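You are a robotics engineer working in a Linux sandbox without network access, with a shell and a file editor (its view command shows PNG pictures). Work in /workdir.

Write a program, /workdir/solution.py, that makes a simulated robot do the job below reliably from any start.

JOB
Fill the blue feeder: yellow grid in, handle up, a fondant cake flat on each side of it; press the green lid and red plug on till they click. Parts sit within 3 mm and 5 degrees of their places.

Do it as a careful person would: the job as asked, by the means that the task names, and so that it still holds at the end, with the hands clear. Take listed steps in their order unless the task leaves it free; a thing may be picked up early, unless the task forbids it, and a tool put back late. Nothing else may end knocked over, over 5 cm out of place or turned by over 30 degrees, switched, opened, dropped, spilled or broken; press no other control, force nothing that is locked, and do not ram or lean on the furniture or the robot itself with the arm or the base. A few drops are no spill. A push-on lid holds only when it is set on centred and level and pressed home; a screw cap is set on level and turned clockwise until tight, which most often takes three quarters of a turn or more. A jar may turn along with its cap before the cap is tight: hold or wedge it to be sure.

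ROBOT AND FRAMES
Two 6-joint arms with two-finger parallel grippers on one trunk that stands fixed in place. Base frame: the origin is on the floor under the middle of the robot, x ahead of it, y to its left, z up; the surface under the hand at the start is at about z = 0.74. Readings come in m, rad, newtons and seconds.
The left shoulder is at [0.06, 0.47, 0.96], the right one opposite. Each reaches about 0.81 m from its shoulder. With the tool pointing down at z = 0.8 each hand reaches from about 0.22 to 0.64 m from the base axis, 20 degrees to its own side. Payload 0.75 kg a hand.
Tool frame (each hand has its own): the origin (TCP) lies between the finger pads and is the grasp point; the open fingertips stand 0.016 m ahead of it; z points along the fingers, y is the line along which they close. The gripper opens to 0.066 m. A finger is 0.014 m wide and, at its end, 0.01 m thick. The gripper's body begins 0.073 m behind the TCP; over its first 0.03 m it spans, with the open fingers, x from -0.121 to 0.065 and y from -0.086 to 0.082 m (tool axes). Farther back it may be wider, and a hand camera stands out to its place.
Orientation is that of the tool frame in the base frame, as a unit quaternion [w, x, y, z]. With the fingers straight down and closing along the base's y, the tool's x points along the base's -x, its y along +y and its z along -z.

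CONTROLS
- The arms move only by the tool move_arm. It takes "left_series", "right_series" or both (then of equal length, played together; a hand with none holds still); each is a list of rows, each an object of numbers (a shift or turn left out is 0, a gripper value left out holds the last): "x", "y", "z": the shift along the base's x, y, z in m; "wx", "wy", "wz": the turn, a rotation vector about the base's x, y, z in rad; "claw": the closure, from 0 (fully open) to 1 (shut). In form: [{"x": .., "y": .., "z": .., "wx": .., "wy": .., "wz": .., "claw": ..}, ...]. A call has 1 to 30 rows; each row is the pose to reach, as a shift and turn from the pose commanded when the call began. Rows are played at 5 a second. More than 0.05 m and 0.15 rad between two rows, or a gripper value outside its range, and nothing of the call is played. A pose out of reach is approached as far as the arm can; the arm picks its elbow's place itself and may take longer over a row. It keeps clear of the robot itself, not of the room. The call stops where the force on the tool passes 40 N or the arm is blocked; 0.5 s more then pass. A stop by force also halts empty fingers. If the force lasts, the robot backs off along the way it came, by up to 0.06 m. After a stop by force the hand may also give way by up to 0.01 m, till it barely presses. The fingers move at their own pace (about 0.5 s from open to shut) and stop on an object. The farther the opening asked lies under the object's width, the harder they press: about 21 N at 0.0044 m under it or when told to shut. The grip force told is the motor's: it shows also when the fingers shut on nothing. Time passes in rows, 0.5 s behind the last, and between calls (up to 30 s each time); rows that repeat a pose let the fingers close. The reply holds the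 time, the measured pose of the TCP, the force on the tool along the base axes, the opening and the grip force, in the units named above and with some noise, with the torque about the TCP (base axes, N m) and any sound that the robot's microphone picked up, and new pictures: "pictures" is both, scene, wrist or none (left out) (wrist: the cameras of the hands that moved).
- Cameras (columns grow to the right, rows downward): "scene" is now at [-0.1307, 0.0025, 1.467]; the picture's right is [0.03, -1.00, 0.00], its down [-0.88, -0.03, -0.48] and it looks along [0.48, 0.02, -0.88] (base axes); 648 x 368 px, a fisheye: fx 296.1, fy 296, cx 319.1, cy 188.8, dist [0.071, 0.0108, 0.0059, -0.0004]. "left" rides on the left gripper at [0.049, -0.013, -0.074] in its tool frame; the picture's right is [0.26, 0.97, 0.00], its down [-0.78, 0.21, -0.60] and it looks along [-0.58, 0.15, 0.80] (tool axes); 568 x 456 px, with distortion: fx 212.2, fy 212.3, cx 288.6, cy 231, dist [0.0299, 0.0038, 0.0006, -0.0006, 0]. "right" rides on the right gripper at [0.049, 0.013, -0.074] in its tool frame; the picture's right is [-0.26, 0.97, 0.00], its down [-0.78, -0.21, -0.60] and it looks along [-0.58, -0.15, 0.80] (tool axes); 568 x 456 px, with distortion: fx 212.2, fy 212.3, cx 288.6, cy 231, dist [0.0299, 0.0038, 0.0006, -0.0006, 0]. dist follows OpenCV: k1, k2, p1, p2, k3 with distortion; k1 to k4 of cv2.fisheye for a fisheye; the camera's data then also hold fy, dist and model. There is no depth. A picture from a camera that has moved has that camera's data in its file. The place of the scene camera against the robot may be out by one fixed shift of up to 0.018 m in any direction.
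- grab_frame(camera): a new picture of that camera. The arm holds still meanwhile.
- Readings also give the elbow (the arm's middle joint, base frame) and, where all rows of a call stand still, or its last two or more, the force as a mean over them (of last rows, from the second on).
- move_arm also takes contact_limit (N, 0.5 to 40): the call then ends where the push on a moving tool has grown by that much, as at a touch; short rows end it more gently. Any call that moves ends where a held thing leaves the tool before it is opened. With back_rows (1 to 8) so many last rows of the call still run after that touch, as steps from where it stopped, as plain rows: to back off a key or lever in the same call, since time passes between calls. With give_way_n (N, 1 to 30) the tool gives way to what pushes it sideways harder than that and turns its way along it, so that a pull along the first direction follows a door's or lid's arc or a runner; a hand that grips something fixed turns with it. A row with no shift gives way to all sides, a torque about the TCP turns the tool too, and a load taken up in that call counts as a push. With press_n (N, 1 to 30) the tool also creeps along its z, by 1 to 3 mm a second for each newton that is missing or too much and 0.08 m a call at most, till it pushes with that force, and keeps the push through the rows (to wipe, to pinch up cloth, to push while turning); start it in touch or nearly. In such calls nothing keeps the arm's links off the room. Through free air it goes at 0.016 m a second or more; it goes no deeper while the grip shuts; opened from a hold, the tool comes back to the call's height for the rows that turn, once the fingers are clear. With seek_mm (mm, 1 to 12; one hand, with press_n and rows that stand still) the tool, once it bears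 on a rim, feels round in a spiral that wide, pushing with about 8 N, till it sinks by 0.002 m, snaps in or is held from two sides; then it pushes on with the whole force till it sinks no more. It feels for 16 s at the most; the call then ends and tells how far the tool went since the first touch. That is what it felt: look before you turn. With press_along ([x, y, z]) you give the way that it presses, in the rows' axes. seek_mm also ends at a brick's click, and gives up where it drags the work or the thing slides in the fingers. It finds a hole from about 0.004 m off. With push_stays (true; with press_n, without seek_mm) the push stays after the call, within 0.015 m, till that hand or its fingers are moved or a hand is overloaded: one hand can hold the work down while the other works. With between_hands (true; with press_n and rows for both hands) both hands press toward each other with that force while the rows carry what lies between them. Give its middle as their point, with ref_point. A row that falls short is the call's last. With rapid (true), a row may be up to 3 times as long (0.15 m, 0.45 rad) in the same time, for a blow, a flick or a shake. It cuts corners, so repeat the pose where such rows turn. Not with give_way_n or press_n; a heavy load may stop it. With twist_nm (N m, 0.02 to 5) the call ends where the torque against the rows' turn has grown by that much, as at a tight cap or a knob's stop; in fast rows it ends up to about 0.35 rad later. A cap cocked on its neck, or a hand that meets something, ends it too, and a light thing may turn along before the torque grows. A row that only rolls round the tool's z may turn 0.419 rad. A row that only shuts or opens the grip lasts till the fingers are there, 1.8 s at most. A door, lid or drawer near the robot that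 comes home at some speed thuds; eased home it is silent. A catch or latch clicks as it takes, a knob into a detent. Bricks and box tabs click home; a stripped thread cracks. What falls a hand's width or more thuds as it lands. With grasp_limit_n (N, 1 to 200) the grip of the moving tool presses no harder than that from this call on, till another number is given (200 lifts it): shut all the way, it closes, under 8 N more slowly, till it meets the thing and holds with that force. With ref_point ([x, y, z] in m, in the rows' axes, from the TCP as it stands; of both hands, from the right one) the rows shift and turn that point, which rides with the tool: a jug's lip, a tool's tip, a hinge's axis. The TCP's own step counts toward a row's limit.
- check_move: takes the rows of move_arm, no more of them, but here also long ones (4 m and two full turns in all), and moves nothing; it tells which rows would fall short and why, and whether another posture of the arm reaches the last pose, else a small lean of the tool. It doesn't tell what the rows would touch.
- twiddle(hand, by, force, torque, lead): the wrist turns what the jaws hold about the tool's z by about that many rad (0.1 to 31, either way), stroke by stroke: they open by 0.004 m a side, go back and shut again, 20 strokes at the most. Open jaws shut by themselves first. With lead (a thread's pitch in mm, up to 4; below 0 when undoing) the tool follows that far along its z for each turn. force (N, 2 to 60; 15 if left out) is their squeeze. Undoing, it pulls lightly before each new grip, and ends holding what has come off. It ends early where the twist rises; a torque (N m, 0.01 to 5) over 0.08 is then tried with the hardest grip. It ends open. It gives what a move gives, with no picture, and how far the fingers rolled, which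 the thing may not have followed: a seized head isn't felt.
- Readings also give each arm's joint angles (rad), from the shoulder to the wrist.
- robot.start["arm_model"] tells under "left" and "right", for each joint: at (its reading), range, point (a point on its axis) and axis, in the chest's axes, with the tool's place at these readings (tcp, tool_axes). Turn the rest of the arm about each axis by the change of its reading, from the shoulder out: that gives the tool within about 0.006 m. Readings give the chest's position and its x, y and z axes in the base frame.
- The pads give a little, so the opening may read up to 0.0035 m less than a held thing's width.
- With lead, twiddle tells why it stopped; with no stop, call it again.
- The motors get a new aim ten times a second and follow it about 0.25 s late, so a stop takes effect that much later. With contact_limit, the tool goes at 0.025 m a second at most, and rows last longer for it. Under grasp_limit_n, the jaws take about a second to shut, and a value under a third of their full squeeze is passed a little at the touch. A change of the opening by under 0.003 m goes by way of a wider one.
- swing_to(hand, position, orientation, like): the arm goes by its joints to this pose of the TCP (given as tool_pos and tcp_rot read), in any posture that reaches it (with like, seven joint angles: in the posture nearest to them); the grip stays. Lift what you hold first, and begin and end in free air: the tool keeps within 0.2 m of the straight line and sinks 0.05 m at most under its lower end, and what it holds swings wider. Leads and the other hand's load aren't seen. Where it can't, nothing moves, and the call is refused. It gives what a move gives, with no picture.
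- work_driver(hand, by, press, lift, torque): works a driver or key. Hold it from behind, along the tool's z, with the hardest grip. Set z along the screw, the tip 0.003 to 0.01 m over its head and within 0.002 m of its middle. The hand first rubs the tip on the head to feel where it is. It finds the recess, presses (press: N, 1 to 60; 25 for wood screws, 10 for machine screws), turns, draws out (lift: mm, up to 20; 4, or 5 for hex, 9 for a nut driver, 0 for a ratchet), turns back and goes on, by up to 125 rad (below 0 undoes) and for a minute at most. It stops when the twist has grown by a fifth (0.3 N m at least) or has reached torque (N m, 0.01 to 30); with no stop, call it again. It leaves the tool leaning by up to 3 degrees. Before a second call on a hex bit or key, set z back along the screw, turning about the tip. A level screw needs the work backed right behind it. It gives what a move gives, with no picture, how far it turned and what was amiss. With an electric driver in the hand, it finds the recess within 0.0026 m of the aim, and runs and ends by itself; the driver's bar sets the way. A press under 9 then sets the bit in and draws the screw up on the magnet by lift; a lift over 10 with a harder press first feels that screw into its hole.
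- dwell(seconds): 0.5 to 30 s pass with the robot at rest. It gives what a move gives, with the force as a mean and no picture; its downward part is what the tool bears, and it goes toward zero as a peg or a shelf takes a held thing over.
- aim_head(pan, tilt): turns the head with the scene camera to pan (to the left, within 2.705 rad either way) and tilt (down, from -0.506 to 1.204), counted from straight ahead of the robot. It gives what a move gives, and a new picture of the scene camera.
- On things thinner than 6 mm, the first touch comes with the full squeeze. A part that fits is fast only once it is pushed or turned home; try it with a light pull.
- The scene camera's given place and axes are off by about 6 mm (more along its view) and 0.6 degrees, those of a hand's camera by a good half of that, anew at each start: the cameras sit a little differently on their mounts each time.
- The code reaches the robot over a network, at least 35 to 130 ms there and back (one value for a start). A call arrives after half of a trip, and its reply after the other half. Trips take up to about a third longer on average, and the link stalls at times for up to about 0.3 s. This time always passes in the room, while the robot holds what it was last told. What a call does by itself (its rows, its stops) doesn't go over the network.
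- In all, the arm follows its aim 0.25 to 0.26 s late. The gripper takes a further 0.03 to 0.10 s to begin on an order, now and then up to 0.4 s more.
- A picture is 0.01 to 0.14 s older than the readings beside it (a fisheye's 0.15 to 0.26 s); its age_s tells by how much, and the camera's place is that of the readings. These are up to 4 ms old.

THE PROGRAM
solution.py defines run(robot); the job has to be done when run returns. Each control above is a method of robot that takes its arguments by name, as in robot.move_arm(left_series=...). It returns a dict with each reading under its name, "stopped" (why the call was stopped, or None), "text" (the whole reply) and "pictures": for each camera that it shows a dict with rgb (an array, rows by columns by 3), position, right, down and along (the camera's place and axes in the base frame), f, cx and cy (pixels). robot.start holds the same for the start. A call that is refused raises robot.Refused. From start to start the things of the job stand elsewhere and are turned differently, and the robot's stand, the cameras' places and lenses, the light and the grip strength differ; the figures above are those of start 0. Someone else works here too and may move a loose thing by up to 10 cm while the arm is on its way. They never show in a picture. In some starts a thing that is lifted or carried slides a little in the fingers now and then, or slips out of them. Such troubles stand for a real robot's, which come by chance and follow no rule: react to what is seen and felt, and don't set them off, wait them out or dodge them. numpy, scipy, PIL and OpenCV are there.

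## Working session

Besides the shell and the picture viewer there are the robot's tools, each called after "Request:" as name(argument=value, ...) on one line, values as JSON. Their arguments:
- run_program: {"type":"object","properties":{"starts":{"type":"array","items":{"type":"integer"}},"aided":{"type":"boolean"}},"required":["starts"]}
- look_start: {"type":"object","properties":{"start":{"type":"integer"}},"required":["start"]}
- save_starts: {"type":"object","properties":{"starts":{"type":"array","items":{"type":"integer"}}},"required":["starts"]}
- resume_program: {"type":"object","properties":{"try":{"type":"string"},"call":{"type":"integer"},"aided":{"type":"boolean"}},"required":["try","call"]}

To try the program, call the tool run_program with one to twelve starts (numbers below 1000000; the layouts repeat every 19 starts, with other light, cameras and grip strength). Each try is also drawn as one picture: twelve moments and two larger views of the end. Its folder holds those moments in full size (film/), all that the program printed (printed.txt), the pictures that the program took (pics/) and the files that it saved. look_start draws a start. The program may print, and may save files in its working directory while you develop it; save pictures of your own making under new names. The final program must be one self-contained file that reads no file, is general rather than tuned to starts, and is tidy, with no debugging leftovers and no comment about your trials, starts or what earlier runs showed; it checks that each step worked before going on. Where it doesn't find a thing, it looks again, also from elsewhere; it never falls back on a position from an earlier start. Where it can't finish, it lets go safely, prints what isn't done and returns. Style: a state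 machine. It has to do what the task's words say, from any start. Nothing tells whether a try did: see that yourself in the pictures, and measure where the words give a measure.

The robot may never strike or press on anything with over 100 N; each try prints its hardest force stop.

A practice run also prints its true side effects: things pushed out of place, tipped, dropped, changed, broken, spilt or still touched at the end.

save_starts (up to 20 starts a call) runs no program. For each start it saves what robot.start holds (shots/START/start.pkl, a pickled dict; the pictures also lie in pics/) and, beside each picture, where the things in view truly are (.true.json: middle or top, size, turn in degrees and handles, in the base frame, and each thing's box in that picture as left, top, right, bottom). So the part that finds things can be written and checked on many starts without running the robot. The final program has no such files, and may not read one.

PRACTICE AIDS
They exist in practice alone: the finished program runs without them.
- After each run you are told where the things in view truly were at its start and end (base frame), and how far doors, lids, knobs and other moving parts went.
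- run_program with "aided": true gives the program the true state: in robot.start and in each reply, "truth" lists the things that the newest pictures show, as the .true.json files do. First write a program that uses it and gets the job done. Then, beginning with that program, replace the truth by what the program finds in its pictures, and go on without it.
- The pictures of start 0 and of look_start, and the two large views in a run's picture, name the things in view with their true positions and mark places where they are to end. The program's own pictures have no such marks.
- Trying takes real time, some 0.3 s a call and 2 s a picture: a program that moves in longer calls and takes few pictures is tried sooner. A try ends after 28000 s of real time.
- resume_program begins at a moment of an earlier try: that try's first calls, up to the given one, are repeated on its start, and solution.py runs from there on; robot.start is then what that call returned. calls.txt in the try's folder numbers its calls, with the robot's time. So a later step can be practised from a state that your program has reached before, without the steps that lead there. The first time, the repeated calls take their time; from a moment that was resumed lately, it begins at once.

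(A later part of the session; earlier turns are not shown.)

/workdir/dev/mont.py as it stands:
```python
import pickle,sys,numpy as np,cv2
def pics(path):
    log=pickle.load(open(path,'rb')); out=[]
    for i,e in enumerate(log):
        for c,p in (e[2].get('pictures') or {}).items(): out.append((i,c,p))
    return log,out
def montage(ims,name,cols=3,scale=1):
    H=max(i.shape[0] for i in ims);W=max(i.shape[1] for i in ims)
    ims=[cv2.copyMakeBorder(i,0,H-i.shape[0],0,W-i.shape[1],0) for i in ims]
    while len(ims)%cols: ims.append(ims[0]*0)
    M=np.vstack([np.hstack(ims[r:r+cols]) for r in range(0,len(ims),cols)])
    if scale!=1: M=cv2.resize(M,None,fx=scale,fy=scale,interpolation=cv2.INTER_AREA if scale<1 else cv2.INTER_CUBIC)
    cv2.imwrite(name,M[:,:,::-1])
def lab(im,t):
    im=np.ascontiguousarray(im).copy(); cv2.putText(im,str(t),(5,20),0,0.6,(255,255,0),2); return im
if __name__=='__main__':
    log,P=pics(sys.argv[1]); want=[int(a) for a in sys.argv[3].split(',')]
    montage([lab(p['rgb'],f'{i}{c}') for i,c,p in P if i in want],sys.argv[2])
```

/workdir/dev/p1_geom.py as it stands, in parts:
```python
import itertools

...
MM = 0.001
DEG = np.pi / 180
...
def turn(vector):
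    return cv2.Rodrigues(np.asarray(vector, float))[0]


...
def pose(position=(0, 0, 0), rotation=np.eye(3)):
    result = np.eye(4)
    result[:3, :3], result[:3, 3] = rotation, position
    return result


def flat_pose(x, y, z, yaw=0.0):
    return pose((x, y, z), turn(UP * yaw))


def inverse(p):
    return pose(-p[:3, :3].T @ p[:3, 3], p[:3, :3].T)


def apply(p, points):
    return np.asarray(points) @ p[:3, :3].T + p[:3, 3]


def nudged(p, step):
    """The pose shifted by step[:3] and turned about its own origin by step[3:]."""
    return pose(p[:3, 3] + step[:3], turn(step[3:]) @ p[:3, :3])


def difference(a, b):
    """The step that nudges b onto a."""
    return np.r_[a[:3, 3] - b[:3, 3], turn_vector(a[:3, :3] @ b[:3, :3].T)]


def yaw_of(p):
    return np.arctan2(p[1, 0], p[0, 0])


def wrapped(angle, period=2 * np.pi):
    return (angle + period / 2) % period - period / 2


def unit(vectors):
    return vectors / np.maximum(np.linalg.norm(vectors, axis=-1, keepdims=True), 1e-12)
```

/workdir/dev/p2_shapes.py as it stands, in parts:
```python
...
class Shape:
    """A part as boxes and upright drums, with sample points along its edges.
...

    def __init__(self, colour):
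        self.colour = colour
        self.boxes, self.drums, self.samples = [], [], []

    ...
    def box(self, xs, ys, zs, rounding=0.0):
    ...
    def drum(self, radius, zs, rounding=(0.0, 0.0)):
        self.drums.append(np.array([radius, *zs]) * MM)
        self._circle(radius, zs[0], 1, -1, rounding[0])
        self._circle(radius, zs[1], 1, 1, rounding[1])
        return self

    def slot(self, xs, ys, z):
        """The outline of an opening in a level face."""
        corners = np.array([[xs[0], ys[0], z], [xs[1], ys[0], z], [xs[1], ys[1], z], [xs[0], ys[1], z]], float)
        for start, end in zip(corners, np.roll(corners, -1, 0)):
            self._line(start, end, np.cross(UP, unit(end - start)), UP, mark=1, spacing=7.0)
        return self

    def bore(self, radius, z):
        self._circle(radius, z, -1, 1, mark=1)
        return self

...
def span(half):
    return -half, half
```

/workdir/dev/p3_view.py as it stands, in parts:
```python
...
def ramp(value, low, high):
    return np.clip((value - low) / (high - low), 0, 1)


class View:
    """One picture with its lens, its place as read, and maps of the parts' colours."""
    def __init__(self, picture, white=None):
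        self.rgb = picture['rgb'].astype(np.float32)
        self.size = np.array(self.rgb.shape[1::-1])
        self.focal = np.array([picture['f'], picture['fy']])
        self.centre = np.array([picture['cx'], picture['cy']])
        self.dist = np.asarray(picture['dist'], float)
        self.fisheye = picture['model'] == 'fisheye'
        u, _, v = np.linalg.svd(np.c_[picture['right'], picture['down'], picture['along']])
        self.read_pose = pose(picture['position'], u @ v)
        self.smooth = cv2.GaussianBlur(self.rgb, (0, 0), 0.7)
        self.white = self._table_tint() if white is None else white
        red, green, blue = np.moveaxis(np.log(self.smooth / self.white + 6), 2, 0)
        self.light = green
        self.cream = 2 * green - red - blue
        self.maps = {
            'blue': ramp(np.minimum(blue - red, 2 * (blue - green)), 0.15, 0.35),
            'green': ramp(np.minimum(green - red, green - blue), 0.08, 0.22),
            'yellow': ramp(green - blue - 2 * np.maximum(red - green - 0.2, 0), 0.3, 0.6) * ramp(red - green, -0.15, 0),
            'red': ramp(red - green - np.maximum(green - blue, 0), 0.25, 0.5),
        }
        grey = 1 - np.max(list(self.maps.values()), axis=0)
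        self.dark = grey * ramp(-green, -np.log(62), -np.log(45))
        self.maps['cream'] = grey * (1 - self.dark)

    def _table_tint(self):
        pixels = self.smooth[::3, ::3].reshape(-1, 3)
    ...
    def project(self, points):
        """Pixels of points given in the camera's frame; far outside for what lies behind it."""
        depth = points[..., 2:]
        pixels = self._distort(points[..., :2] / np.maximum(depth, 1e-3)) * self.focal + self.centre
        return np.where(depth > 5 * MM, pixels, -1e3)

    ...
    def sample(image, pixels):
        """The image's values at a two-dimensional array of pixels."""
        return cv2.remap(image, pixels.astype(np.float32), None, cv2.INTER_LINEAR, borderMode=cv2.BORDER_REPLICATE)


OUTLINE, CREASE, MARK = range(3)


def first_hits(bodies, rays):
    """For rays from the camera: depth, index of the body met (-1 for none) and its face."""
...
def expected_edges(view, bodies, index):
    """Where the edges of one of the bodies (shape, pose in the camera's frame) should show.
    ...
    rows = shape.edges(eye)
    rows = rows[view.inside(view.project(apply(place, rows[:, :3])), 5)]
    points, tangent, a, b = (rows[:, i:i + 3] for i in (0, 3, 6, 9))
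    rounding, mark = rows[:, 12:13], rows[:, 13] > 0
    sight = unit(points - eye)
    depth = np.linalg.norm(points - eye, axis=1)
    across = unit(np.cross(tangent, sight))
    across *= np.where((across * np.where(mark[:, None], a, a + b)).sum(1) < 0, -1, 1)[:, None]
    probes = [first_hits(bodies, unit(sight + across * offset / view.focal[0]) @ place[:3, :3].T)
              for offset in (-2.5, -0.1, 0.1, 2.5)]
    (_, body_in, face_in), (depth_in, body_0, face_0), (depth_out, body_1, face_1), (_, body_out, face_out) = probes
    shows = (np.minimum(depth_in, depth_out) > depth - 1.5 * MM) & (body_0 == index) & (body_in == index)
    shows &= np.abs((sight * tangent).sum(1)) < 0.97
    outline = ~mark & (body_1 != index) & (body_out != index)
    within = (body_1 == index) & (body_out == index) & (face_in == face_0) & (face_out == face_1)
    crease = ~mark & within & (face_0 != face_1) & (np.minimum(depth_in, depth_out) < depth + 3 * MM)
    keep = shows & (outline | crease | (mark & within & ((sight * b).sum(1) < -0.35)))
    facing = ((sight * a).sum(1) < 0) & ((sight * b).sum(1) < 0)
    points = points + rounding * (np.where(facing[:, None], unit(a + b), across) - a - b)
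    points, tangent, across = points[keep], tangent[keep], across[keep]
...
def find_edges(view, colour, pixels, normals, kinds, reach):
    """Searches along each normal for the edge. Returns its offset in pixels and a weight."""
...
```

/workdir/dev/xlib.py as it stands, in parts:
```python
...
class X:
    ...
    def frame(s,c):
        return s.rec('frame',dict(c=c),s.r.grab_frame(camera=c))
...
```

```bash
cd /workdir; cat >> dev/p1_geom.py <<'EOF'

def orthonormal(matrix):
    u, _, v = np.linalg.svd(matrix)
    return u @ v


def angle_about(axis, a, b):
    """The turn about axis that takes a toward b."""
    return np.arctan2(np.linalg.det([axis, a, b]), a @ b - (a @ axis) * (b @ axis))


def variances(shift, angle):
    """A pose's covariance from spreads in mm and degrees, each one number or three."""
    return np.diag(np.r_[np.broadcast_to(shift, 3) * MM, np.broadcast_to(angle, 3) * DEG] ** 2)

EOF
cat > dev/p2b_parts.py <<'EOF'

def feeder_shape():
    shape = Shape('blue', (58, 66, 54)).box(span(55.5), span(63.5), (0, 3))
    for side in (-1, 1):
        shape.box(sorted((side * 55.5, side * 58)), span(66), (0, 54))
        shape.box(span(58), sorted((side * 63.5, side * 66)), (0, 54))
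        shape.slot(span(40), sorted((side * 17.5, side * 43.5)), 3)
    return shape


def grid_shape():
    shape = Shape('yellow', (54, 62, 45)).box(span(54), span(62), (0, 2.7)).box(span(40), span(2), (1, 45), 1.5)
    for side, row, column in itertools.product((-1, 1), range(6), (-34, 0, 34)):
        y = side * (10.3 + 8 * row)
        shape.slot((column - 14.5, column + 14.5), (y - 2.2, y + 2.2), 2.7)
    return shape


FEEDER, GRID, LID, PLUG = 'feeder', 'grid', 'lid', 'plug'
CAKES = ('first cake', 'second cake')
CAKE_SHAPE = Shape('cream', (50, 21, 38)).box(span(50), span(21), (0, 38), 2.5)
SHAPES = {
    FEEDER: feeder_shape(),
    LID: Shape('green', (61.5, 69.5, 28)).box(span(61.5), span(69.5), (0, 10.5)).drum(18.5, (10.5, 28), (0, 1.5))
    .bore(10.3, 28),
    GRID: grid_shape(),
    CAKES[0]: CAKE_SHAPE,
    CAKES[1]: CAKE_SHAPE,
    PLUG: Shape('red', (15, 15, 23)).drum(15, (8, 23), (1, 2)).drum(9, (0, 8)),
}

EOF
python3 - <<'EOF'
import re
p='/workdir/dev/p2_shapes.py'; s=open(p).read()
s=s.replace("""    def __init__(self, colour):
        self.colour = colour
""","""    def __init__(self, colour, extent=(0, 0, 0)):
        self.colour = colour
        self.half_length, self.half_width, self.height = np.array(extent) * MM
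""")
open(p,'w').write(s)
p='/workdir/dev/p3_view.py'; s=open(p).read()
s=s.replace("""        u, _, v = np.linalg.svd(np.c_[picture['right'], picture['down'], picture['along']])
        self.read_pose = pose(picture['position'], u @ v)
""","""        axes = np.c_[picture['right'], picture['down'], picture['along']]
        self.read_pose = pose(picture['position'], orthonormal(axes))
""")
s=s.replace("self.smooth / self.white + 6","self.smooth / self.white + 10")
s=s.replace("-np.log(62), -np.log(45))","-np.log(72), -np.log(55))")
s=s.replace("""        self.maps['cream'] = grey * (1 - self.dark)
""","""        self.maps['cream'] = grey * (1 - self.dark)
        self.maps['black'] = grey * ramp(-green, -np.log(110), -np.log(80))
""")
s=s.replace("""    probes = [first_hits(bodies, unit(sight + across * offset / view.focal[0]) @ place[:3, :3].T)
              for offset in (-2.5, -0.1, 0.1, 2.5)]
    (_, body_in, face_in), (depth_in, body_0, face_0), (depth_out, body_1, face_1), (_, body_out, face_out) = probes
""","""    probes = np.vstack([unit(sight + across * offset / view.focal[0]) for offset in (-2.5, -0.1, 0.1, 2.5)])
    depths, met, faces = (found.reshape(4, -1) for found in first_hits(bodies, probes @ place[:3, :3].T))
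    body_in, body_0, body_1, body_out = met
    face_in, face_0, face_1, face_out = faces
    nearest = depths[1:3].min(0)
""").replace("np.minimum(depth_in, depth_out)","nearest")
s+='''
def edge_slopes(view, place, points, normals):
    """Pixels of a body's points, and how they move along the normals as its pose is nudged."""
    seen = apply(place, points)
    pixels = view.project(seen)
    by_shift = np.stack([((view.project(seen + axis * 1e-5) - pixels) * normals).sum(1) / 1e-5
                         for axis in np.eye(3)], 1)
    return pixels, np.c_[by_shift, np.cross(seen - place[:3, 3], by_shift)]


def fit_pose(view, place, prior, spread, points, targets, normals, weights, reach):
    """Robustly moves a pose so that its points fall on the edges found. Also returns the information."""
    stiffness = np.linalg.inv(spread)
    for _ in range(4):
        pixels, slopes = edge_slopes(view, place, points, normals)
        misses = ((pixels - targets) * normals).sum(1)
        weighted = slopes.T * weights / (1 + (misses / (reach / 4)) ** 2) * min(1, 3 / reach) ** 2
        information, pull = weighted @ slopes, weighted @ misses
        step = -np.linalg.solve(information + stiffness, pull + stiffness @ difference(place, prior))
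        place = nudged(place, step)
    return place, information, pull + information @ step, misses


def track(view, bodies, index, spread):
    """Fits one of the bodies to the picture, starting from its pose, which has the covariance spread."""
    bodies = list(bodies)
    shape, prior = bodies[index]
    place, reach, last_rounds = prior, None, 2
    while last_rounds:
        bodies[index] = shape, place
        points, pixels, normals, kinds = expected_edges(view, bodies, index)
        if len(points) < 12:
            return None
        if reach is None:
            slopes = edge_slopes(view, place, points, normals)[1]
            reach = int(np.clip(2 * np.percentile(np.sqrt(((slopes @ spread) * slopes).sum(1)), 75), 4, 36))
        offsets, weights, hidden = find_edges(view, shape.colour, pixels, normals, kinds, reach)
        if reach > 4 and shape.colour != 'cream' and (weights[kinds == OUTLINE] > 0.5).sum() > 25:
            weights = weights * (kinds == OUTLINE)
        weights = weights * (1 - hidden * (kinds == OUTLINE))
        spacing = Shape.SPACING * MM * view.focal[0] / np.linalg.norm(apply(place, points), axis=1)
        trust = weights * np.minimum(spacing / 4, 1) * np.array([1.0, 0.4, 0.4])[kinds]
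        place, information, pull, misses = fit_pose(
            view, place, prior, spread, points, pixels + normals * offsets[:, None], normals, trust, reach)
        last_rounds -= reach == 2
        reach = max(2, int(reach * 0.7))
    covered = view.sample(view.dark, pixels[:, None] + normals[:, None] * [[-2.5], [2.5]]).max(1) > 0.5
    counted = ~covered & ((kinds == OUTLINE) | (kinds == MARK))
    matched = (weights > 0.3) & (np.abs(misses) < 1.0)
    return Sighting(place, information, pull, int(matched.sum()), (matched & counted).sum() / (counted.sum() + 5))

'''
s=s.replace("OUTLINE, CREASE, MARK = range(3)\n","OUTLINE, CREASE, MARK = range(3)\nSighting = collections.namedtuple('Sighting', 'place information pull edges support')\n")
open(p,'w').write(s)
p='/workdir/dev/p1_geom.py'; s=open(p).read()
s=s.replace("import itertools","import collections\nimport itertools").replace("UP = np","TABLE = 0.74\nUP = np")
open(p,'w').write(s)
EOF
cat > dev/p4_search.py <<'EOF'

# ------------------------------------------------------------------ searching the table

CELL = 2.5 * MM
SEARCH_CENTRE, SEARCH_RADIUS = np.array([0.46, 0.05]), 0.62
SEARCH_XS, SEARCH_YS = (0.15, 0.78), (-0.52, 0.62)


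def rectangle_scores(evidence, length, width, weakest_side):
    """For each cell, how much a rectangle of that many cells stands out from its four sides."""
    band = 4
    inside = cv2.blur(evidence, (length - 2, width - 2))
    flank, end = cv2.blur(evidence, (length - 2, band - 1)), cv2.blur(evidence, (band - 1, width - 2))
    sides = [np.roll(strip, sign * (size + band) // 2, axis)
             for strip, size, axis in ((flank, width, 0), (end, length, 1)) for sign in (-1, 1)]
    mean = inside - sum(sides) / 4
    return 0.7 * (inside - np.max(sides, axis=0)) + 0.3 * np.minimum(mean, 0.3) if weakest_side else mean


def likely_places(view, camera, shape, count):
    """Poses on the table at which the picture looks most like that shape, best first."""
    cream = shape.colour == 'cream'
    height = {'cream': shape.height, 'red': 0.018, 'blue': 0.027}.get(shape.colour, 0.006)
    half = int(SEARCH_RADIUS / CELL)
    x, y = np.meshgrid(*(centre + np.arange(-half, half + 1) * CELL for centre in SEARCH_CENTRE))
    pixels = view.project(apply(inverse(camera), np.stack([x, y, np.full_like(x, TABLE + height)], -1)))
    own = view.sample(view.maps[shape.colour], pixels) * view.inside(pixels)
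    if cream:
        tone = view.sample(view.light + 1.5 * view.cream, pixels)
        level = np.median(tone[own > 0.9]) if (own > 0.9).any() else 0
        coarse = np.clip((np.where(own > 0.9, tone, level) - level) * 200 + 128, 0, 255).astype(np.uint8)
        relief = tone - level - (cv2.medianBlur(coarse, 61).astype(np.float32) - 128) / 200
        evidence = np.where(own > 0.9, np.clip(relief, -0.05, 0.3), -0.05).astype(np.float32)
    else:
        evidence = own.astype(np.float32)
    length, width = (2 * int(size / CELL) + 1 for size in (shape.half_length, shape.half_width))
    best, best_yaw = np.zeros_like(evidence), np.zeros_like(evidence)
    for degrees in range(0, 180, 180 if shape.colour == 'red' else 6):
        rotation = cv2.getRotationMatrix2D((half, half), degrees, 1)
        scores = rectangle_scores(cv2.warpAffine(evidence, rotation, x.shape), length, width, cream)
        scores = cv2.warpAffine(scores, rotation, x.shape, flags=cv2.INTER_LINEAR | cv2.WARP_INVERSE_MAP)
        best_yaw[scores > best] = degrees * DEG
        best = np.maximum(best, scores)
    best *= (x > SEARCH_XS[0]) & (x < SEARCH_XS[1]) & (y > SEARCH_YS[0]) & (y < SEARCH_YS[1])
    places = []
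    while len(places) < count and best.max() > (0.04 if cream else 0.25):
        at = np.unravel_index(best.argmax(), best.shape)
        places.append(flat_pose(x[at], y[at], TABLE, best_yaw[at]))
        best[np.hypot(x - x[at], y - y[at]) < 2 * shape.half_width] = 0
    return places

EOF
cat > dev/p5_arm.py <<'EOF'

# ------------------------------------------------------------------ arms

SIDES = ('left', 'right')
PAD = pose((3.6 * MM, 0, 9.5 * MM))  # the hand's frame, between the pads 6 mm behind the fingertips, in the tool's
PLAY = np.array([3.0, 16.0, 9.0, 4.0, 6.0, 4.0]) * 1e-3  # how far friction lets each joint trail its command
OPEN = 0.066


def nominal_mount(side):
    sign = 1 if side == 'left' else -1
    axes = np.c_[[0.26 * sign, 0.97, 0], [-0.78, 0.21 * sign, -0.6], [-0.58, 0.15 * sign, 0.8]]
    return inverse(PAD) @ pose((0.049, -0.013 * sign, -0.074), orthonormal(axes))


def calibrate_mount(view, side, opening):
    """The hand camera's pose in the hand's frame, from the outlines of the open fingers. None if they don't show."""
    points, tangents, outward = [], [], []
    for sign in (-1, 1):
        inner = opening / MM / 2 + 0.35
        lines = (((5, inner + 1.7, 5.7), (0.266, 0.253, -1), np.linspace(3, 24, 12), (1, 1, 0)),
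                 ((0, inner, 5.7), (1, 0, 0), np.linspace(-2.4, 2.4, 6), (0, -1, 1)),
                 ((-5, inner, 5.7), (-0.266, 0.057, -1), np.linspace(3, 36, 12), (-1, -1, 0)))
        for start, direction, steps, out in lines:
            for step in steps:
                points.append((start + step * np.array(direction)) * [1, sign, 1] * MM)
                tangents.append(np.array(direction) * [1, sign, 1])
                outward.append(np.array(out) * [1, sign, 1])
    points, tangents, outward = map(np.array, (points, tangents, outward))
    place = prior = inverse(nominal_mount(side))
    for reach in (26, 24, 16, 8, 4, 2):
        pixels = view.project(apply(place, points))
        normals = unit(view.project(apply(place, points + tangents * 1e-4)) - pixels)[:, ::-1] * [1, -1]
        normals *= np.sign((normals * (view.project(apply(place, points + outward * 1e-4)) - pixels)).sum(1))[:, None]
        offsets, weights, _ = find_edges(view, 'black', pixels, normals, np.full(len(points), OUTLINE), reach)
        place, _, _, misses = fit_pose(view, place, prior, variances(6, 0.3), points,
                                       pixels + normals * offsets[:, None], normals, weights * 3, reach)
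    return inverse(place) if ((weights > 0.5) & (np.abs(misses) < 0.7)).sum() > 0.8 * len(points) else None


class Arm:
    """One arm's kinematics and its latest readings."""

    JOINTS = [0, 1, 3, 4, 5, 6]

    def __init__(self, side, start):
        model = start['arm_model'][side]
        chest = pose(start['chest position'], orthonormal(np.array(start['chest axes']).T))
        self.side = side
        self.rest = np.array(model['at'])[self.JOINTS]
        self.limits = np.array(model['range'])[self.JOINTS]
        self.points = apply(chest, model['point'])[self.JOINTS]
        self.axes = unit(np.array(model['axis'])[self.JOINTS] @ chest[:3, :3].T)
        self.tool = chest @ pose(model['tcp'], orthonormal(np.array(model['tool_axes']).T))
        self.shoulder = self.points[1]
        self.play = np.zeros(6)
        self.read(start)

    def read(self, reply):
        self.joints = np.array(reply[f'{self.side}_joint angles'])[self.JOINTS]
        self.opening = reply[f'{self.side}_width']

    def forward(self, joints):
        rotation, shift = np.eye(3), np.zeros(3)
        for axis, point, change in zip(self.axes, self.points, joints - self.rest):
            step = turn(axis * change)
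            shift, rotation = shift + rotation @ (point - step @ point), rotation @ step
        return pose(shift, rotation) @ self.tool

    def jacobian(self, joints):
        here = self.forward(joints)
        return np.array([difference(self.forward(joints + step * 1e-5), here) for step in np.eye(6)]).T / 1e-5

    def wrist(self, tool):
        return apply(tool @ inverse(self.tool), self.points[4])

    def solve(self, tool):
        """The joints for a pose of the tool, elbow up and wrist bent down; None beyond the arm's length."""
        waist, lift, bend, twist, pitch, roll = self.axes
        upper, fore = self.points[2] - self.shoulder, self.points[4] - self.points[2]
        goal = self.wrist(tool) - self.shoulder
        cosine = (goal @ goal - upper @ upper - fore @ fore) / (2 * np.linalg.norm(upper) * np.linalg.norm(fore))
        if abs(cosine) > 0.995:
            return None
        change = np.zeros(6)
        change[0] = angle_about(waist, upper + fore, goal)
        change[2] = np.arccos(cosine) - angle_about(bend, upper, fore)
        change[1] = angle_about(lift, upper + turn(bend * change[2]) @ fore, turn(-waist * change[0]) @ goal)
        arm = turn(waist * change[0]) @ turn(lift * change[1]) @ turn(bend * change[2])
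        remaining = arm.T @ tool[:3, :3] @ self.tool[:3, :3].T
        change[4] = np.arccos(np.clip(twist @ remaining @ roll, -1, 1)) - angle_about(pitch, twist, roll)
        change[3] = angle_about(twist, turn(pitch * change[4]) @ roll, remaining @ roll)
        remaining = turn(-pitch * change[4]) @ turn(-twist * change[3]) @ remaining
        change[5] = angle_about(roll, pitch, remaining @ pitch)
        return wrapped(self.rest + change)

EOF
cat > dev/p6_belief.py <<'EOF'

# ------------------------------------------------------------------ belief

class Belief:
    """A Kalman estimate of the arms' reading errors, the scene camera's pose and the parts' poses.

    A part's pose is kept relative to its parent: the table (None), a hand or another part.
    """

    def __init__(self, arms):
        self.arms = arms
        self.mounts = {side: nominal_mount(side) for side in SIDES}
        self.parents = {}
        self.values, self.blocks = {}, {}
        names = [side + kind for side in SIDES for kind in (' joints', ' pad')] + ['scene', *SHAPES]
        for index, name in enumerate(names):
            self.blocks[name] = slice(6 * index, 6 * index + 6)
        self.cov = np.zeros((6 * len(names), 6 * len(names)))
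        for side in SIDES:
            self._reset(side + ' joints', np.zeros(6), np.diag((np.array([1, 1.2, 1.2, 3, 2, 2.5]) * DEG) ** 2))
            self._reset(side + ' pad', PAD, variances(3.5, 0.5))

    def _reset(self, name, value, spread):
        block = self.blocks[name]
        self.cov[block, :] = self.cov[:, block] = 0
        self.cov[block, block], self.values[name] = spread, value

    def loosen(self, name, spread):
        self.cov[self.blocks[name], self.blocks[name]] += spread

    def set_scene_camera(self, read_pose):
        self._reset('scene', read_pose, variances(10, 0.7))

    def set_mount(self, side, mount):
        self.mounts[side] = mount
        self._reset(side + ' pad', PAD, variances(1.2, 0.5))

    def arm_moved(self, side, change):
        """The readings' errors drift with the posture."""
        drift = np.array([1.5, 2.5, 3, 4, 4, 4]) ** 2 * 1e-6 * np.abs(change).max()
        self.loosen(side + ' joints', np.diag(drift + (np.abs(change) > 0) * 0.7e-3 ** 2 + 0.2e-3 ** 2))

    def put(self, name, place, parent, spread):
        """Starts a part afresh at that pose in the base frame."""
        self.parents[name] = parent
        self._reset(name, inverse(self.place(parent)) @ place, spread)

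    def forget(self, name):
        self.parents.pop(name, None)

    def place(self, name, values=None):
        """The pose of a part or a hand in the base frame."""
        values = values or self.values
        if name is None:
            return np.eye(4)
        if name in SIDES:
            return self.arms[name].forward(self.arms[name].joints + values[name + ' joints']) @ values[name + ' pad']
        return self.place(self.parents[name], values) @ values[name]

    def camera(self, name, values=None):
        return (values or self.values)['scene'] if name == 'scene' else self.place(name, values) @ self.mounts[name]

    def joints_for(self, side, hand):
        """The readings at which the hand truly has that pose, or None."""
        joints = self.arms[side].solve(hand @ inverse(self.values[side + ' pad']))
        return None if joints is None else joints - self.values[side + ' joints']

    def hand_at(self, side, joints):
        return self.arms[side].forward(joints + self.values[side + ' joints']) @ self.values[side + ' pad']

    def _chain(self, name):
        if name is None or name == 'scene':
            return [name] if name else []
        return [name + ' joints', name + ' pad'] if name in SIDES else [name] + self._chain(self.parents[name])

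    @staticmethod
    def _stepped(value, step):
        return value + step if value.ndim == 1 else nudged(value, step)

    def relative(self, camera, name):
        """A part's pose in a camera's frame, and how it changes with the whole estimate."""
        def seen(values):
            return inverse(self.camera(camera, values)) @ self.place(name, values)

        here, slopes = seen(self.values), np.zeros((6, len(self.cov)))
        for key in set(self._chain(camera)) ^ set(self._chain(name)):
            for index, step in enumerate(np.eye(6) * 1e-5):
                moved = seen({**self.values, key: self._stepped(self.values[key], step)})
                slopes[:, self.blocks[key].start + index] = difference(moved, here) / 1e-5
        return here, slopes

    def leeway(self, name):
        """How far a part may have been moved or have slid unnoticed, in its parent's frame."""
        if self.parents[name] is None:
            return variances((7, 7, 0), (0, 0, 5))
        return variances(3, 4) if self.parents[name] in SIDES else variances(1, 1)

    def expectation(self, camera, name):
        """The covariance within which a camera should search for a part."""
        slopes = self.relative(camera, name)[1]
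        own = slopes[:, self.blocks[name]]
        return slopes @ self.cov @ slopes.T + own @ self.leeway(name) @ own.T + variances(0.7, 0.4)

    def fuse(self, camera, name, sighting):
        """Takes a sighting in. One that surprises is put down to the part having moved."""
        scale = np.r_[np.ones(3), np.full(3, 20.0)]
        strengths, directions = np.linalg.eigh(sighting.information * np.outer(scale, scale))
        roots, directions = np.sqrt(strengths[strengths > 1e3]), directions[:, strengths > 1e3]
        whiten = (directions * roots).T / scale
        offset = directions.T @ (sighting.pull * scale) / roots
        noise = np.eye(len(roots)) + whiten @ variances(0.08, 0.08) @ whiten.T
        start, step, surprise = dict(self.values), np.zeros(len(self.cov)), 0.0
        for round_ in range(3):
            here, slopes = self.relative(camera, name)
            slopes = whiten @ slopes
            miss = slopes @ step - whiten @ difference(here, sighting.place) - offset
            if round_ == 0:
                surprise = miss @ np.linalg.solve(slopes @ self.cov @ slopes.T + noise, miss)
                if surprise > 30:
                    self.loosen(name, self.leeway(name))
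                    if camera in SIDES:
                        self.arm_moved(camera, np.full(6, 0.3))
            gain = self.cov @ slopes.T @ np.linalg.inv(slopes @ self.cov @ slopes.T + noise)
            step = gain @ miss
            self.values = {key: self._stepped(value, step[self.blocks[key]]) for key, value in start.items()}
        self.cov -= gain @ slopes @ self.cov
        self.cov = (self.cov + self.cov.T) / 2
        return surprise

    def bodies(self, camera):
        """The names of the known parts, and their shapes and poses in a camera's frame."""
        to_camera = inverse(self.camera(camera))
        names = list(self.parents)
        return names, [(SHAPES[name], to_camera @ self.place(name)) for name in names]

    def sight(self, camera, view, name):
        names, bodies = self.bodies(camera)
        return track(view, bodies, names.index(name), self.expectation(camera, name))

    def search(self, camera, view, name):
        """Searches the whole table for a part; if it is found, it is put there. Returns the sighting or None."""
        shape, found = SHAPES[name], []
        yaws = {'blue': range(0, 180, 30), 'cream': (0,), 'red': (0,)}.get(shape.colour, (0, 90))
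        spread = variances((8, 8, 0.1), (0.1, 0.1, 0.1 if name == PLUG else 12))
        self.forget(name)
        twins = [self.place(other)[:3, 3] for other in self.parents if SHAPES[other] is shape]
        for place in likely_places(view, self.camera(camera), shape, 4 if name in CAKES else 2):
            if any(np.linalg.norm(place[:3, 3] - twin) < 0.035 for twin in twins):
                continue
            for yaw in yaws:
                turned = place @ flat_pose(0, 0, 0, yaw * DEG)
                self.put(name, turned, None, spread)
                sighting = self.sight(camera, view, name)
                if sighting and sighting.support > 0.5 and sighting.edges > 25:
                    found.append((sighting, turned))
            if found and name not in CAKES:
                break
        self.forget(name)
        if not found:
            return None
        sighting = max(found, key=lambda entry: entry[0].support)[0]
        place = self.camera(camera) @ sighting.place
        self.put(name, flat_pose(*place[:2, 3], TABLE, yaw_of(place)), None, spread * np.r_[10, 10, 1, 1, 1, 1])
        self.fuse(camera, name, sighting)
        return sighting

EOF
cat > dev/lib.py <<'EOF'
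import sys,pickle,json,time,glob
for f in ('p1_geom','p2_shapes','p2b_parts','p3_view','p4_search','p5_arm','p6_belief'): exec(compile(open(f'/workdir/dev/{f}.py').read(),f,'exec'))
from mont import *
np.set_printoptions(precision=2,suppress=True,linewidth=200)
TN={'fondant feeder':FEEDER,'bee grid':GRID,'feeder lid':LID,'vent plug':PLUG,'fondant cake':'cake'}
def draw(view,bodies,s=2,g=.8):
    im=cv2.resize((255*(view.rgb/255)**g).astype(np.uint8),None,fx=s,fy=s,interpolation=cv2.INTER_CUBIC)
    for i in range(len(bodies)):
        try: pts,px,n,k=expected_edges(view,bodies,i)
        except Exception: continue
        for p,kk in zip(px,k): cv2.circle(im,tuple(np.round(((p+.5)*s-.5)*8).astype(int)),7,[(255,0,255),(0,255,255),(255,0,0)][kk],-1,cv2.LINE_AA,3)
    return im
EOF
cat > dev/t6.py <<'EOF'
exec(open('/workdir/dev/lib.py').read())
for i in map(int,sys.argv[1:]):
    s=pickle.load(open(f'shots/{i}/start.pkl','rb')); t0=time.time()
    arms={h:Arm(h,s) for h in SIDES}; B=Belief(arms)
    truth=[t for c in('scene','left','right') for t in json.load(open(f'shots/{i}/pics/000_{c}.true.json'))['things'] if t['name'] in TN]
    V={c:View(p) for c,p in s['pictures'].items()}; B.set_scene_camera(V['scene'].read_pose)
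    out=f'{i}: '
    for h in SIDES:
        m=calibrate_mount(V[h],h,arms[h].opening)
        if m is None: out+=f'[no mount {h}] '
        else: B.set_mount(h,m)
    for n in SHAPES:
        g=B.search('scene',V['scene'],n)
        if g is None: out+=f'| {n} MISSING '; continue
        p=B.place(n); t=min([t for t in truth if TN[t['name']] in n],key=lambda t:np.linalg.norm(p[:2,3]-t['centre'][:2]))
        out+=f"| {n[:4]} {g.support:.2f} {np.linalg.norm(p[:2,3]-t['centre'][:2])*1e3:.0f}mm {0 if n==PLUG else wrapped(yaw_of(p)-t['yaw']*DEG,np.pi)/DEG:.0f}d "
    out+='\n    '
    for h in SIDES:
        for n in list(B.parents):
            g=B.sight(h,V[h],n)
            if g and g.edges>25:
                su=B.fuse(h,n,g) if g.support>0.5 else -1
                out+=f'{h[0]}:{n[:4]} {g.support:.2f}/{g.edges}/{su:.0f} '
    print(out,'%.1fs'%(time.time()-t0))
    q=arms['left'].joints+np.random.randn(6)*.2
    assert np.abs(arms['left'].solve(arms['left'].forward(q))-q).max()<3e-3,(arms['left'].solve(arms['left'].forward(q))-q)
EOF
export OMP_NUM_THREADS=1; python3 dev/t6.py $(seq 0 18)
```

```text
0: | feed 0.95 20mm -1d | lid 0.97 20mm -0d | grid MISSING | firs 0.88 24mm -0d | seco 0.68 26mm -1d | plug 0.92 19mm 0d 
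    l:feed 0.82/69/1 l:firs 0.89/41/2 l:seco 0.84/135/2 r:feed 0.57/169/3 r:lid 0.93/257/8 r:plug 0.92/77/2  6.8s
1: | feed 0.93 20mm -1d | lid 0.95 18mm -1d | grid MISSING | firs 0.87 20mm -0d | seco 0.85 18mm 0d | plug 0.92 17mm 0d 
    l:feed 0.45/116/-1 l:lid 0.54/74/3 l:firs 0.77/143/3 l:seco 0.62/92/3 r:feed 0.86/272/2 r:lid 0.94/272/4 r:plug 0.92/73/0  5.8s
2: | feed 0.92 17mm -0d | lid 0.93 18mm 0d | grid MISSING | firs 0.86 14mm 0d | seco 0.86 15mm -0d | plug MISSING 
    l:feed 0.69/182/5 l:lid 0.96/165/2 l:firs 0.82/112/1 l:seco 0.55/65/1 r:feed 0.86/110/1 r:lid 0.89/259/3 r:firs 0.56/80/3  5.6s
3: | feed 0.85 11mm 1d | lid 0.95 10mm -0d | grid MISSING | firs 0.90 10mm -0d | seco 0.70 11mm -1d | plug 0.93 10mm 0d 
    l:feed 0.47/144/-1 l:lid 0.51/45/1 l:firs 0.76/133/8 l:seco 0.74/132/2 r:feed 0.89/260/2 r:lid 0.97/192/7 r:firs 0.85/50/12 r:plug 0.92/69/0  6.3s
4: | feed 0.95 1mm 1d | lid 0.96 1mm 1d | grid 0.62 7mm -1d | firs 0.89 8mm 0d | seco 0.85 10mm 1d | plug 0.93 3mm 0d 
    l:feed 0.30/66/-1 l:lid 0.61/112/7 l:grid 0.76/326/18 l:firs 0.89/143/8 l:seco 0.66/121/2 r:feed 0.71/158/4 r:lid 0.96/230/8 r:seco 0.58/27/1 r:plug 0.92/72/0  6.0s
5: | feed 0.92 23mm -0d | lid 0.96 21mm -1d | grid 0.57 23mm -1d | firs 0.88 27mm -0d | seco 0.87 27mm -1d | plug 0.92 22mm 0d 
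    l:feed 0.34/53/-1 l:grid 0.78/194/3 l:firs 0.52/99/1 l:seco 0.63/92/1 r:feed 0.81/157/3 r:lid 0.95/270/2 r:grid 0.40/73/-1 r:seco 0.68/29/0 r:plug 0.93/80/1  5.2s
6: | feed 0.91 21mm -1d | lid 0.93 20mm -0d | grid MISSING | firs 0.94 20mm -1d | seco 0.73 19mm -1d | plug 0.92 19mm 0d 
    l:feed 0.91/292/4 l:lid 0.86/39/1 l:firs 0.60/56/0 l:seco 0.86/70/1 r:feed 0.93/280/1 r:lid 0.97/267/10 r:plug 0.92/70/0  5.7s
7: | feed 0.92 14mm -1d | lid 0.96 10mm -1d | grid 0.59 15mm -1d | firs 0.85 18mm -1d | seco 0.76 16mm -0d | plug 0.92 7mm 0d 
    l:feed 0.71/264/4 l:lid 0.84/146/11 l:grid 0.72/304/10 l:firs 0.89/150/2 l:seco 0.84/112/3 l:plug 0.87/42/2 r:feed 0.50/167/-1 r:lid 0.97/257/2 r:grid 0.68/49/5 r:plug 0.92/74/5  6.3s
8: | feed 0.87 9mm -0d | lid 0.94 8mm -1d | grid 0.53 8mm 0d | firs 0.86 7mm 1d | second cake MISSING | plug 0.91 8mm 0d 
    l:feed 0.89/114/1 l:lid 0.95/103/4 l:grid 0.76/320/4 l:firs 0.85/132/1 r:feed 0.82/123/2 r:lid 0.96/233/32 r:grid 0.59/53/7 r:plug 0.93/80/9  6.6s
9: | feed 0.94 22mm 1d | lid 0.96 18mm 1d | grid 0.54 22mm 0d | firs 0.83 23mm 1d | seco 0.82 25mm 0d | plug 0.93 21mm 0d 
    l:feed 0.37/45/-1 l:lid 0.82/188/5 l:grid 0.76/286/3 l:firs 0.84/149/7 l:seco 0.79/144/2 l:plug 0.88/65/1 r:feed 0.84/110/3 r:lid 0.98/266/4 r:grid 0.47/86/-1 r:plug 0.92/75/1  7.4s
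10: | feed 0.89 14mm 0d | lid 0.93 11mm -0d | grid MISSING | firs 0.86 17mm 0d | seco 0.82 15mm -1d | plug 0.79 11mm 0d 
    l:feed 0.84/166/4 l:lid 0.80/26/4 l:firs 0.78/111/8 l:seco 0.76/126/2 r:feed 0.71/181/6 r:lid 0.94/212/3 r:seco 0.53/96/1 r:plug 0.92/57/1  6.0s
11: | feed 0.94 12mm -0d | lid 0.90 5mm -2d | grid MISSING | firs 0.81 12mm -1d | second cake MISSING | plug 0.93 7mm 0d 
    l:feed 0.86/263/1 l:lid 0.78/32/3 l:firs 0.88/72/1 r:feed 0.29/71/-1 r:lid 0.89/178/4 r:plug 0.92/72/1  5.1s
12: | feed 0.95 22mm 0d | lid 0.97 21mm 0d | grid 0.55 18mm 0d | firs 0.88 18mm 0d | seco 0.72 16mm -0d | plug 0.92 19mm 0d 
    l:feed 0.90/57/1 l:grid 0.92/376/2 l:firs 0.76/127/1 l:seco 0.92/61/1 r:feed 0.92/182/4 r:lid 0.96/163/1 r:grid 0.69/227/4 r:firs 0.80/86/1 r:plug 0.92/69/0  6.1s
13: | feed 0.84 18mm -0d | lid 0.96 16mm 0d | grid MISSING | firs 0.94 16mm -1d | seco 0.69 17mm 1d | plug 0.92 16mm 0d 
    l:feed 0.87/51/1 l:firs 0.85/123/2 l:seco 0.80/130/2 r:feed 0.86/182/7 r:lid 0.96/172/4 r:firs 0.61/52/0 r:plug 0.92/73/0  6.3s
14: | feed 0.85 21mm -0d | lid 0.94 23mm 0d | grid 0.53 23mm -1d | firs 0.67 26mm 1d | seco 0.61 27mm -0d | plug 0.92 23mm 0d 
    l:feed 0.76/170/3 l:grid 0.92/355/1 l:firs 0.81/124/2 l:seco 0.65/113/1 r:feed 0.77/203/2 r:lid 0.96/273/5 r:grid 0.51/85/7 r:plug 0.92/69/1  7.3s
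15: | feed 0.97 20mm 1d | lid 0.97 18mm 0d | grid 0.51 14mm 1d | firs 0.92 13mm 1d | seco 0.61 15mm 2d | plug 0.92 19mm 0d 
    l:feed 0.24/90/-1 l:lid 0.95/199/9 l:grid 0.72/315/1 l:firs 0.60/89/1 l:seco 0.63/93/3 r:feed 0.91/294/6 r:lid 0.88/175/6 r:grid 0.53/224/8 r:plug 0.92/55/0  7.0s
16: | feed 0.94 24mm 1d | lid 0.95 23mm -0d | grid MISSING | firs 0.86 21mm -1d | seco 0.58 21mm 0d | plug 0.93 23mm 0d 
    l:feed 0.88/256/11 l:firs 0.78/74/3 l:seco 0.63/121/2 r:feed 0.85/172/2 r:lid 0.87/255/8 r:plug 0.91/76/2  6.2s
17: | feed 0.93 24mm 1d | lid 0.95 23mm 1d | grid MISSING | firs 0.87 24mm -0d | seco 0.80 26mm -5d | plug 0.92 26mm 0d 
    l:feed 0.55/223/3 l:lid 0.98/266/1 l:firs 0.78/135/4 l:seco 0.31/56/-1 r:feed 0.55/160/3 r:lid 0.97/224/3 r:plug 0.92/76/0  5.7s
18: | feed 0.93 5mm 0d | lid 0.94 5mm -0d | grid MISSING | firs 0.91 9mm -0d | seco 0.83 8mm 1d | plug 0.92 3mm 0d 
    l:feed 0.51/188/1 l:firs 0.82/134/1 l:seco 0.92/60/1 r:feed 0.83/127/1 r:lid 0.89/255/2 r:seco 0.71/51/4 r:plug 0.92/71/1  5.7s
```

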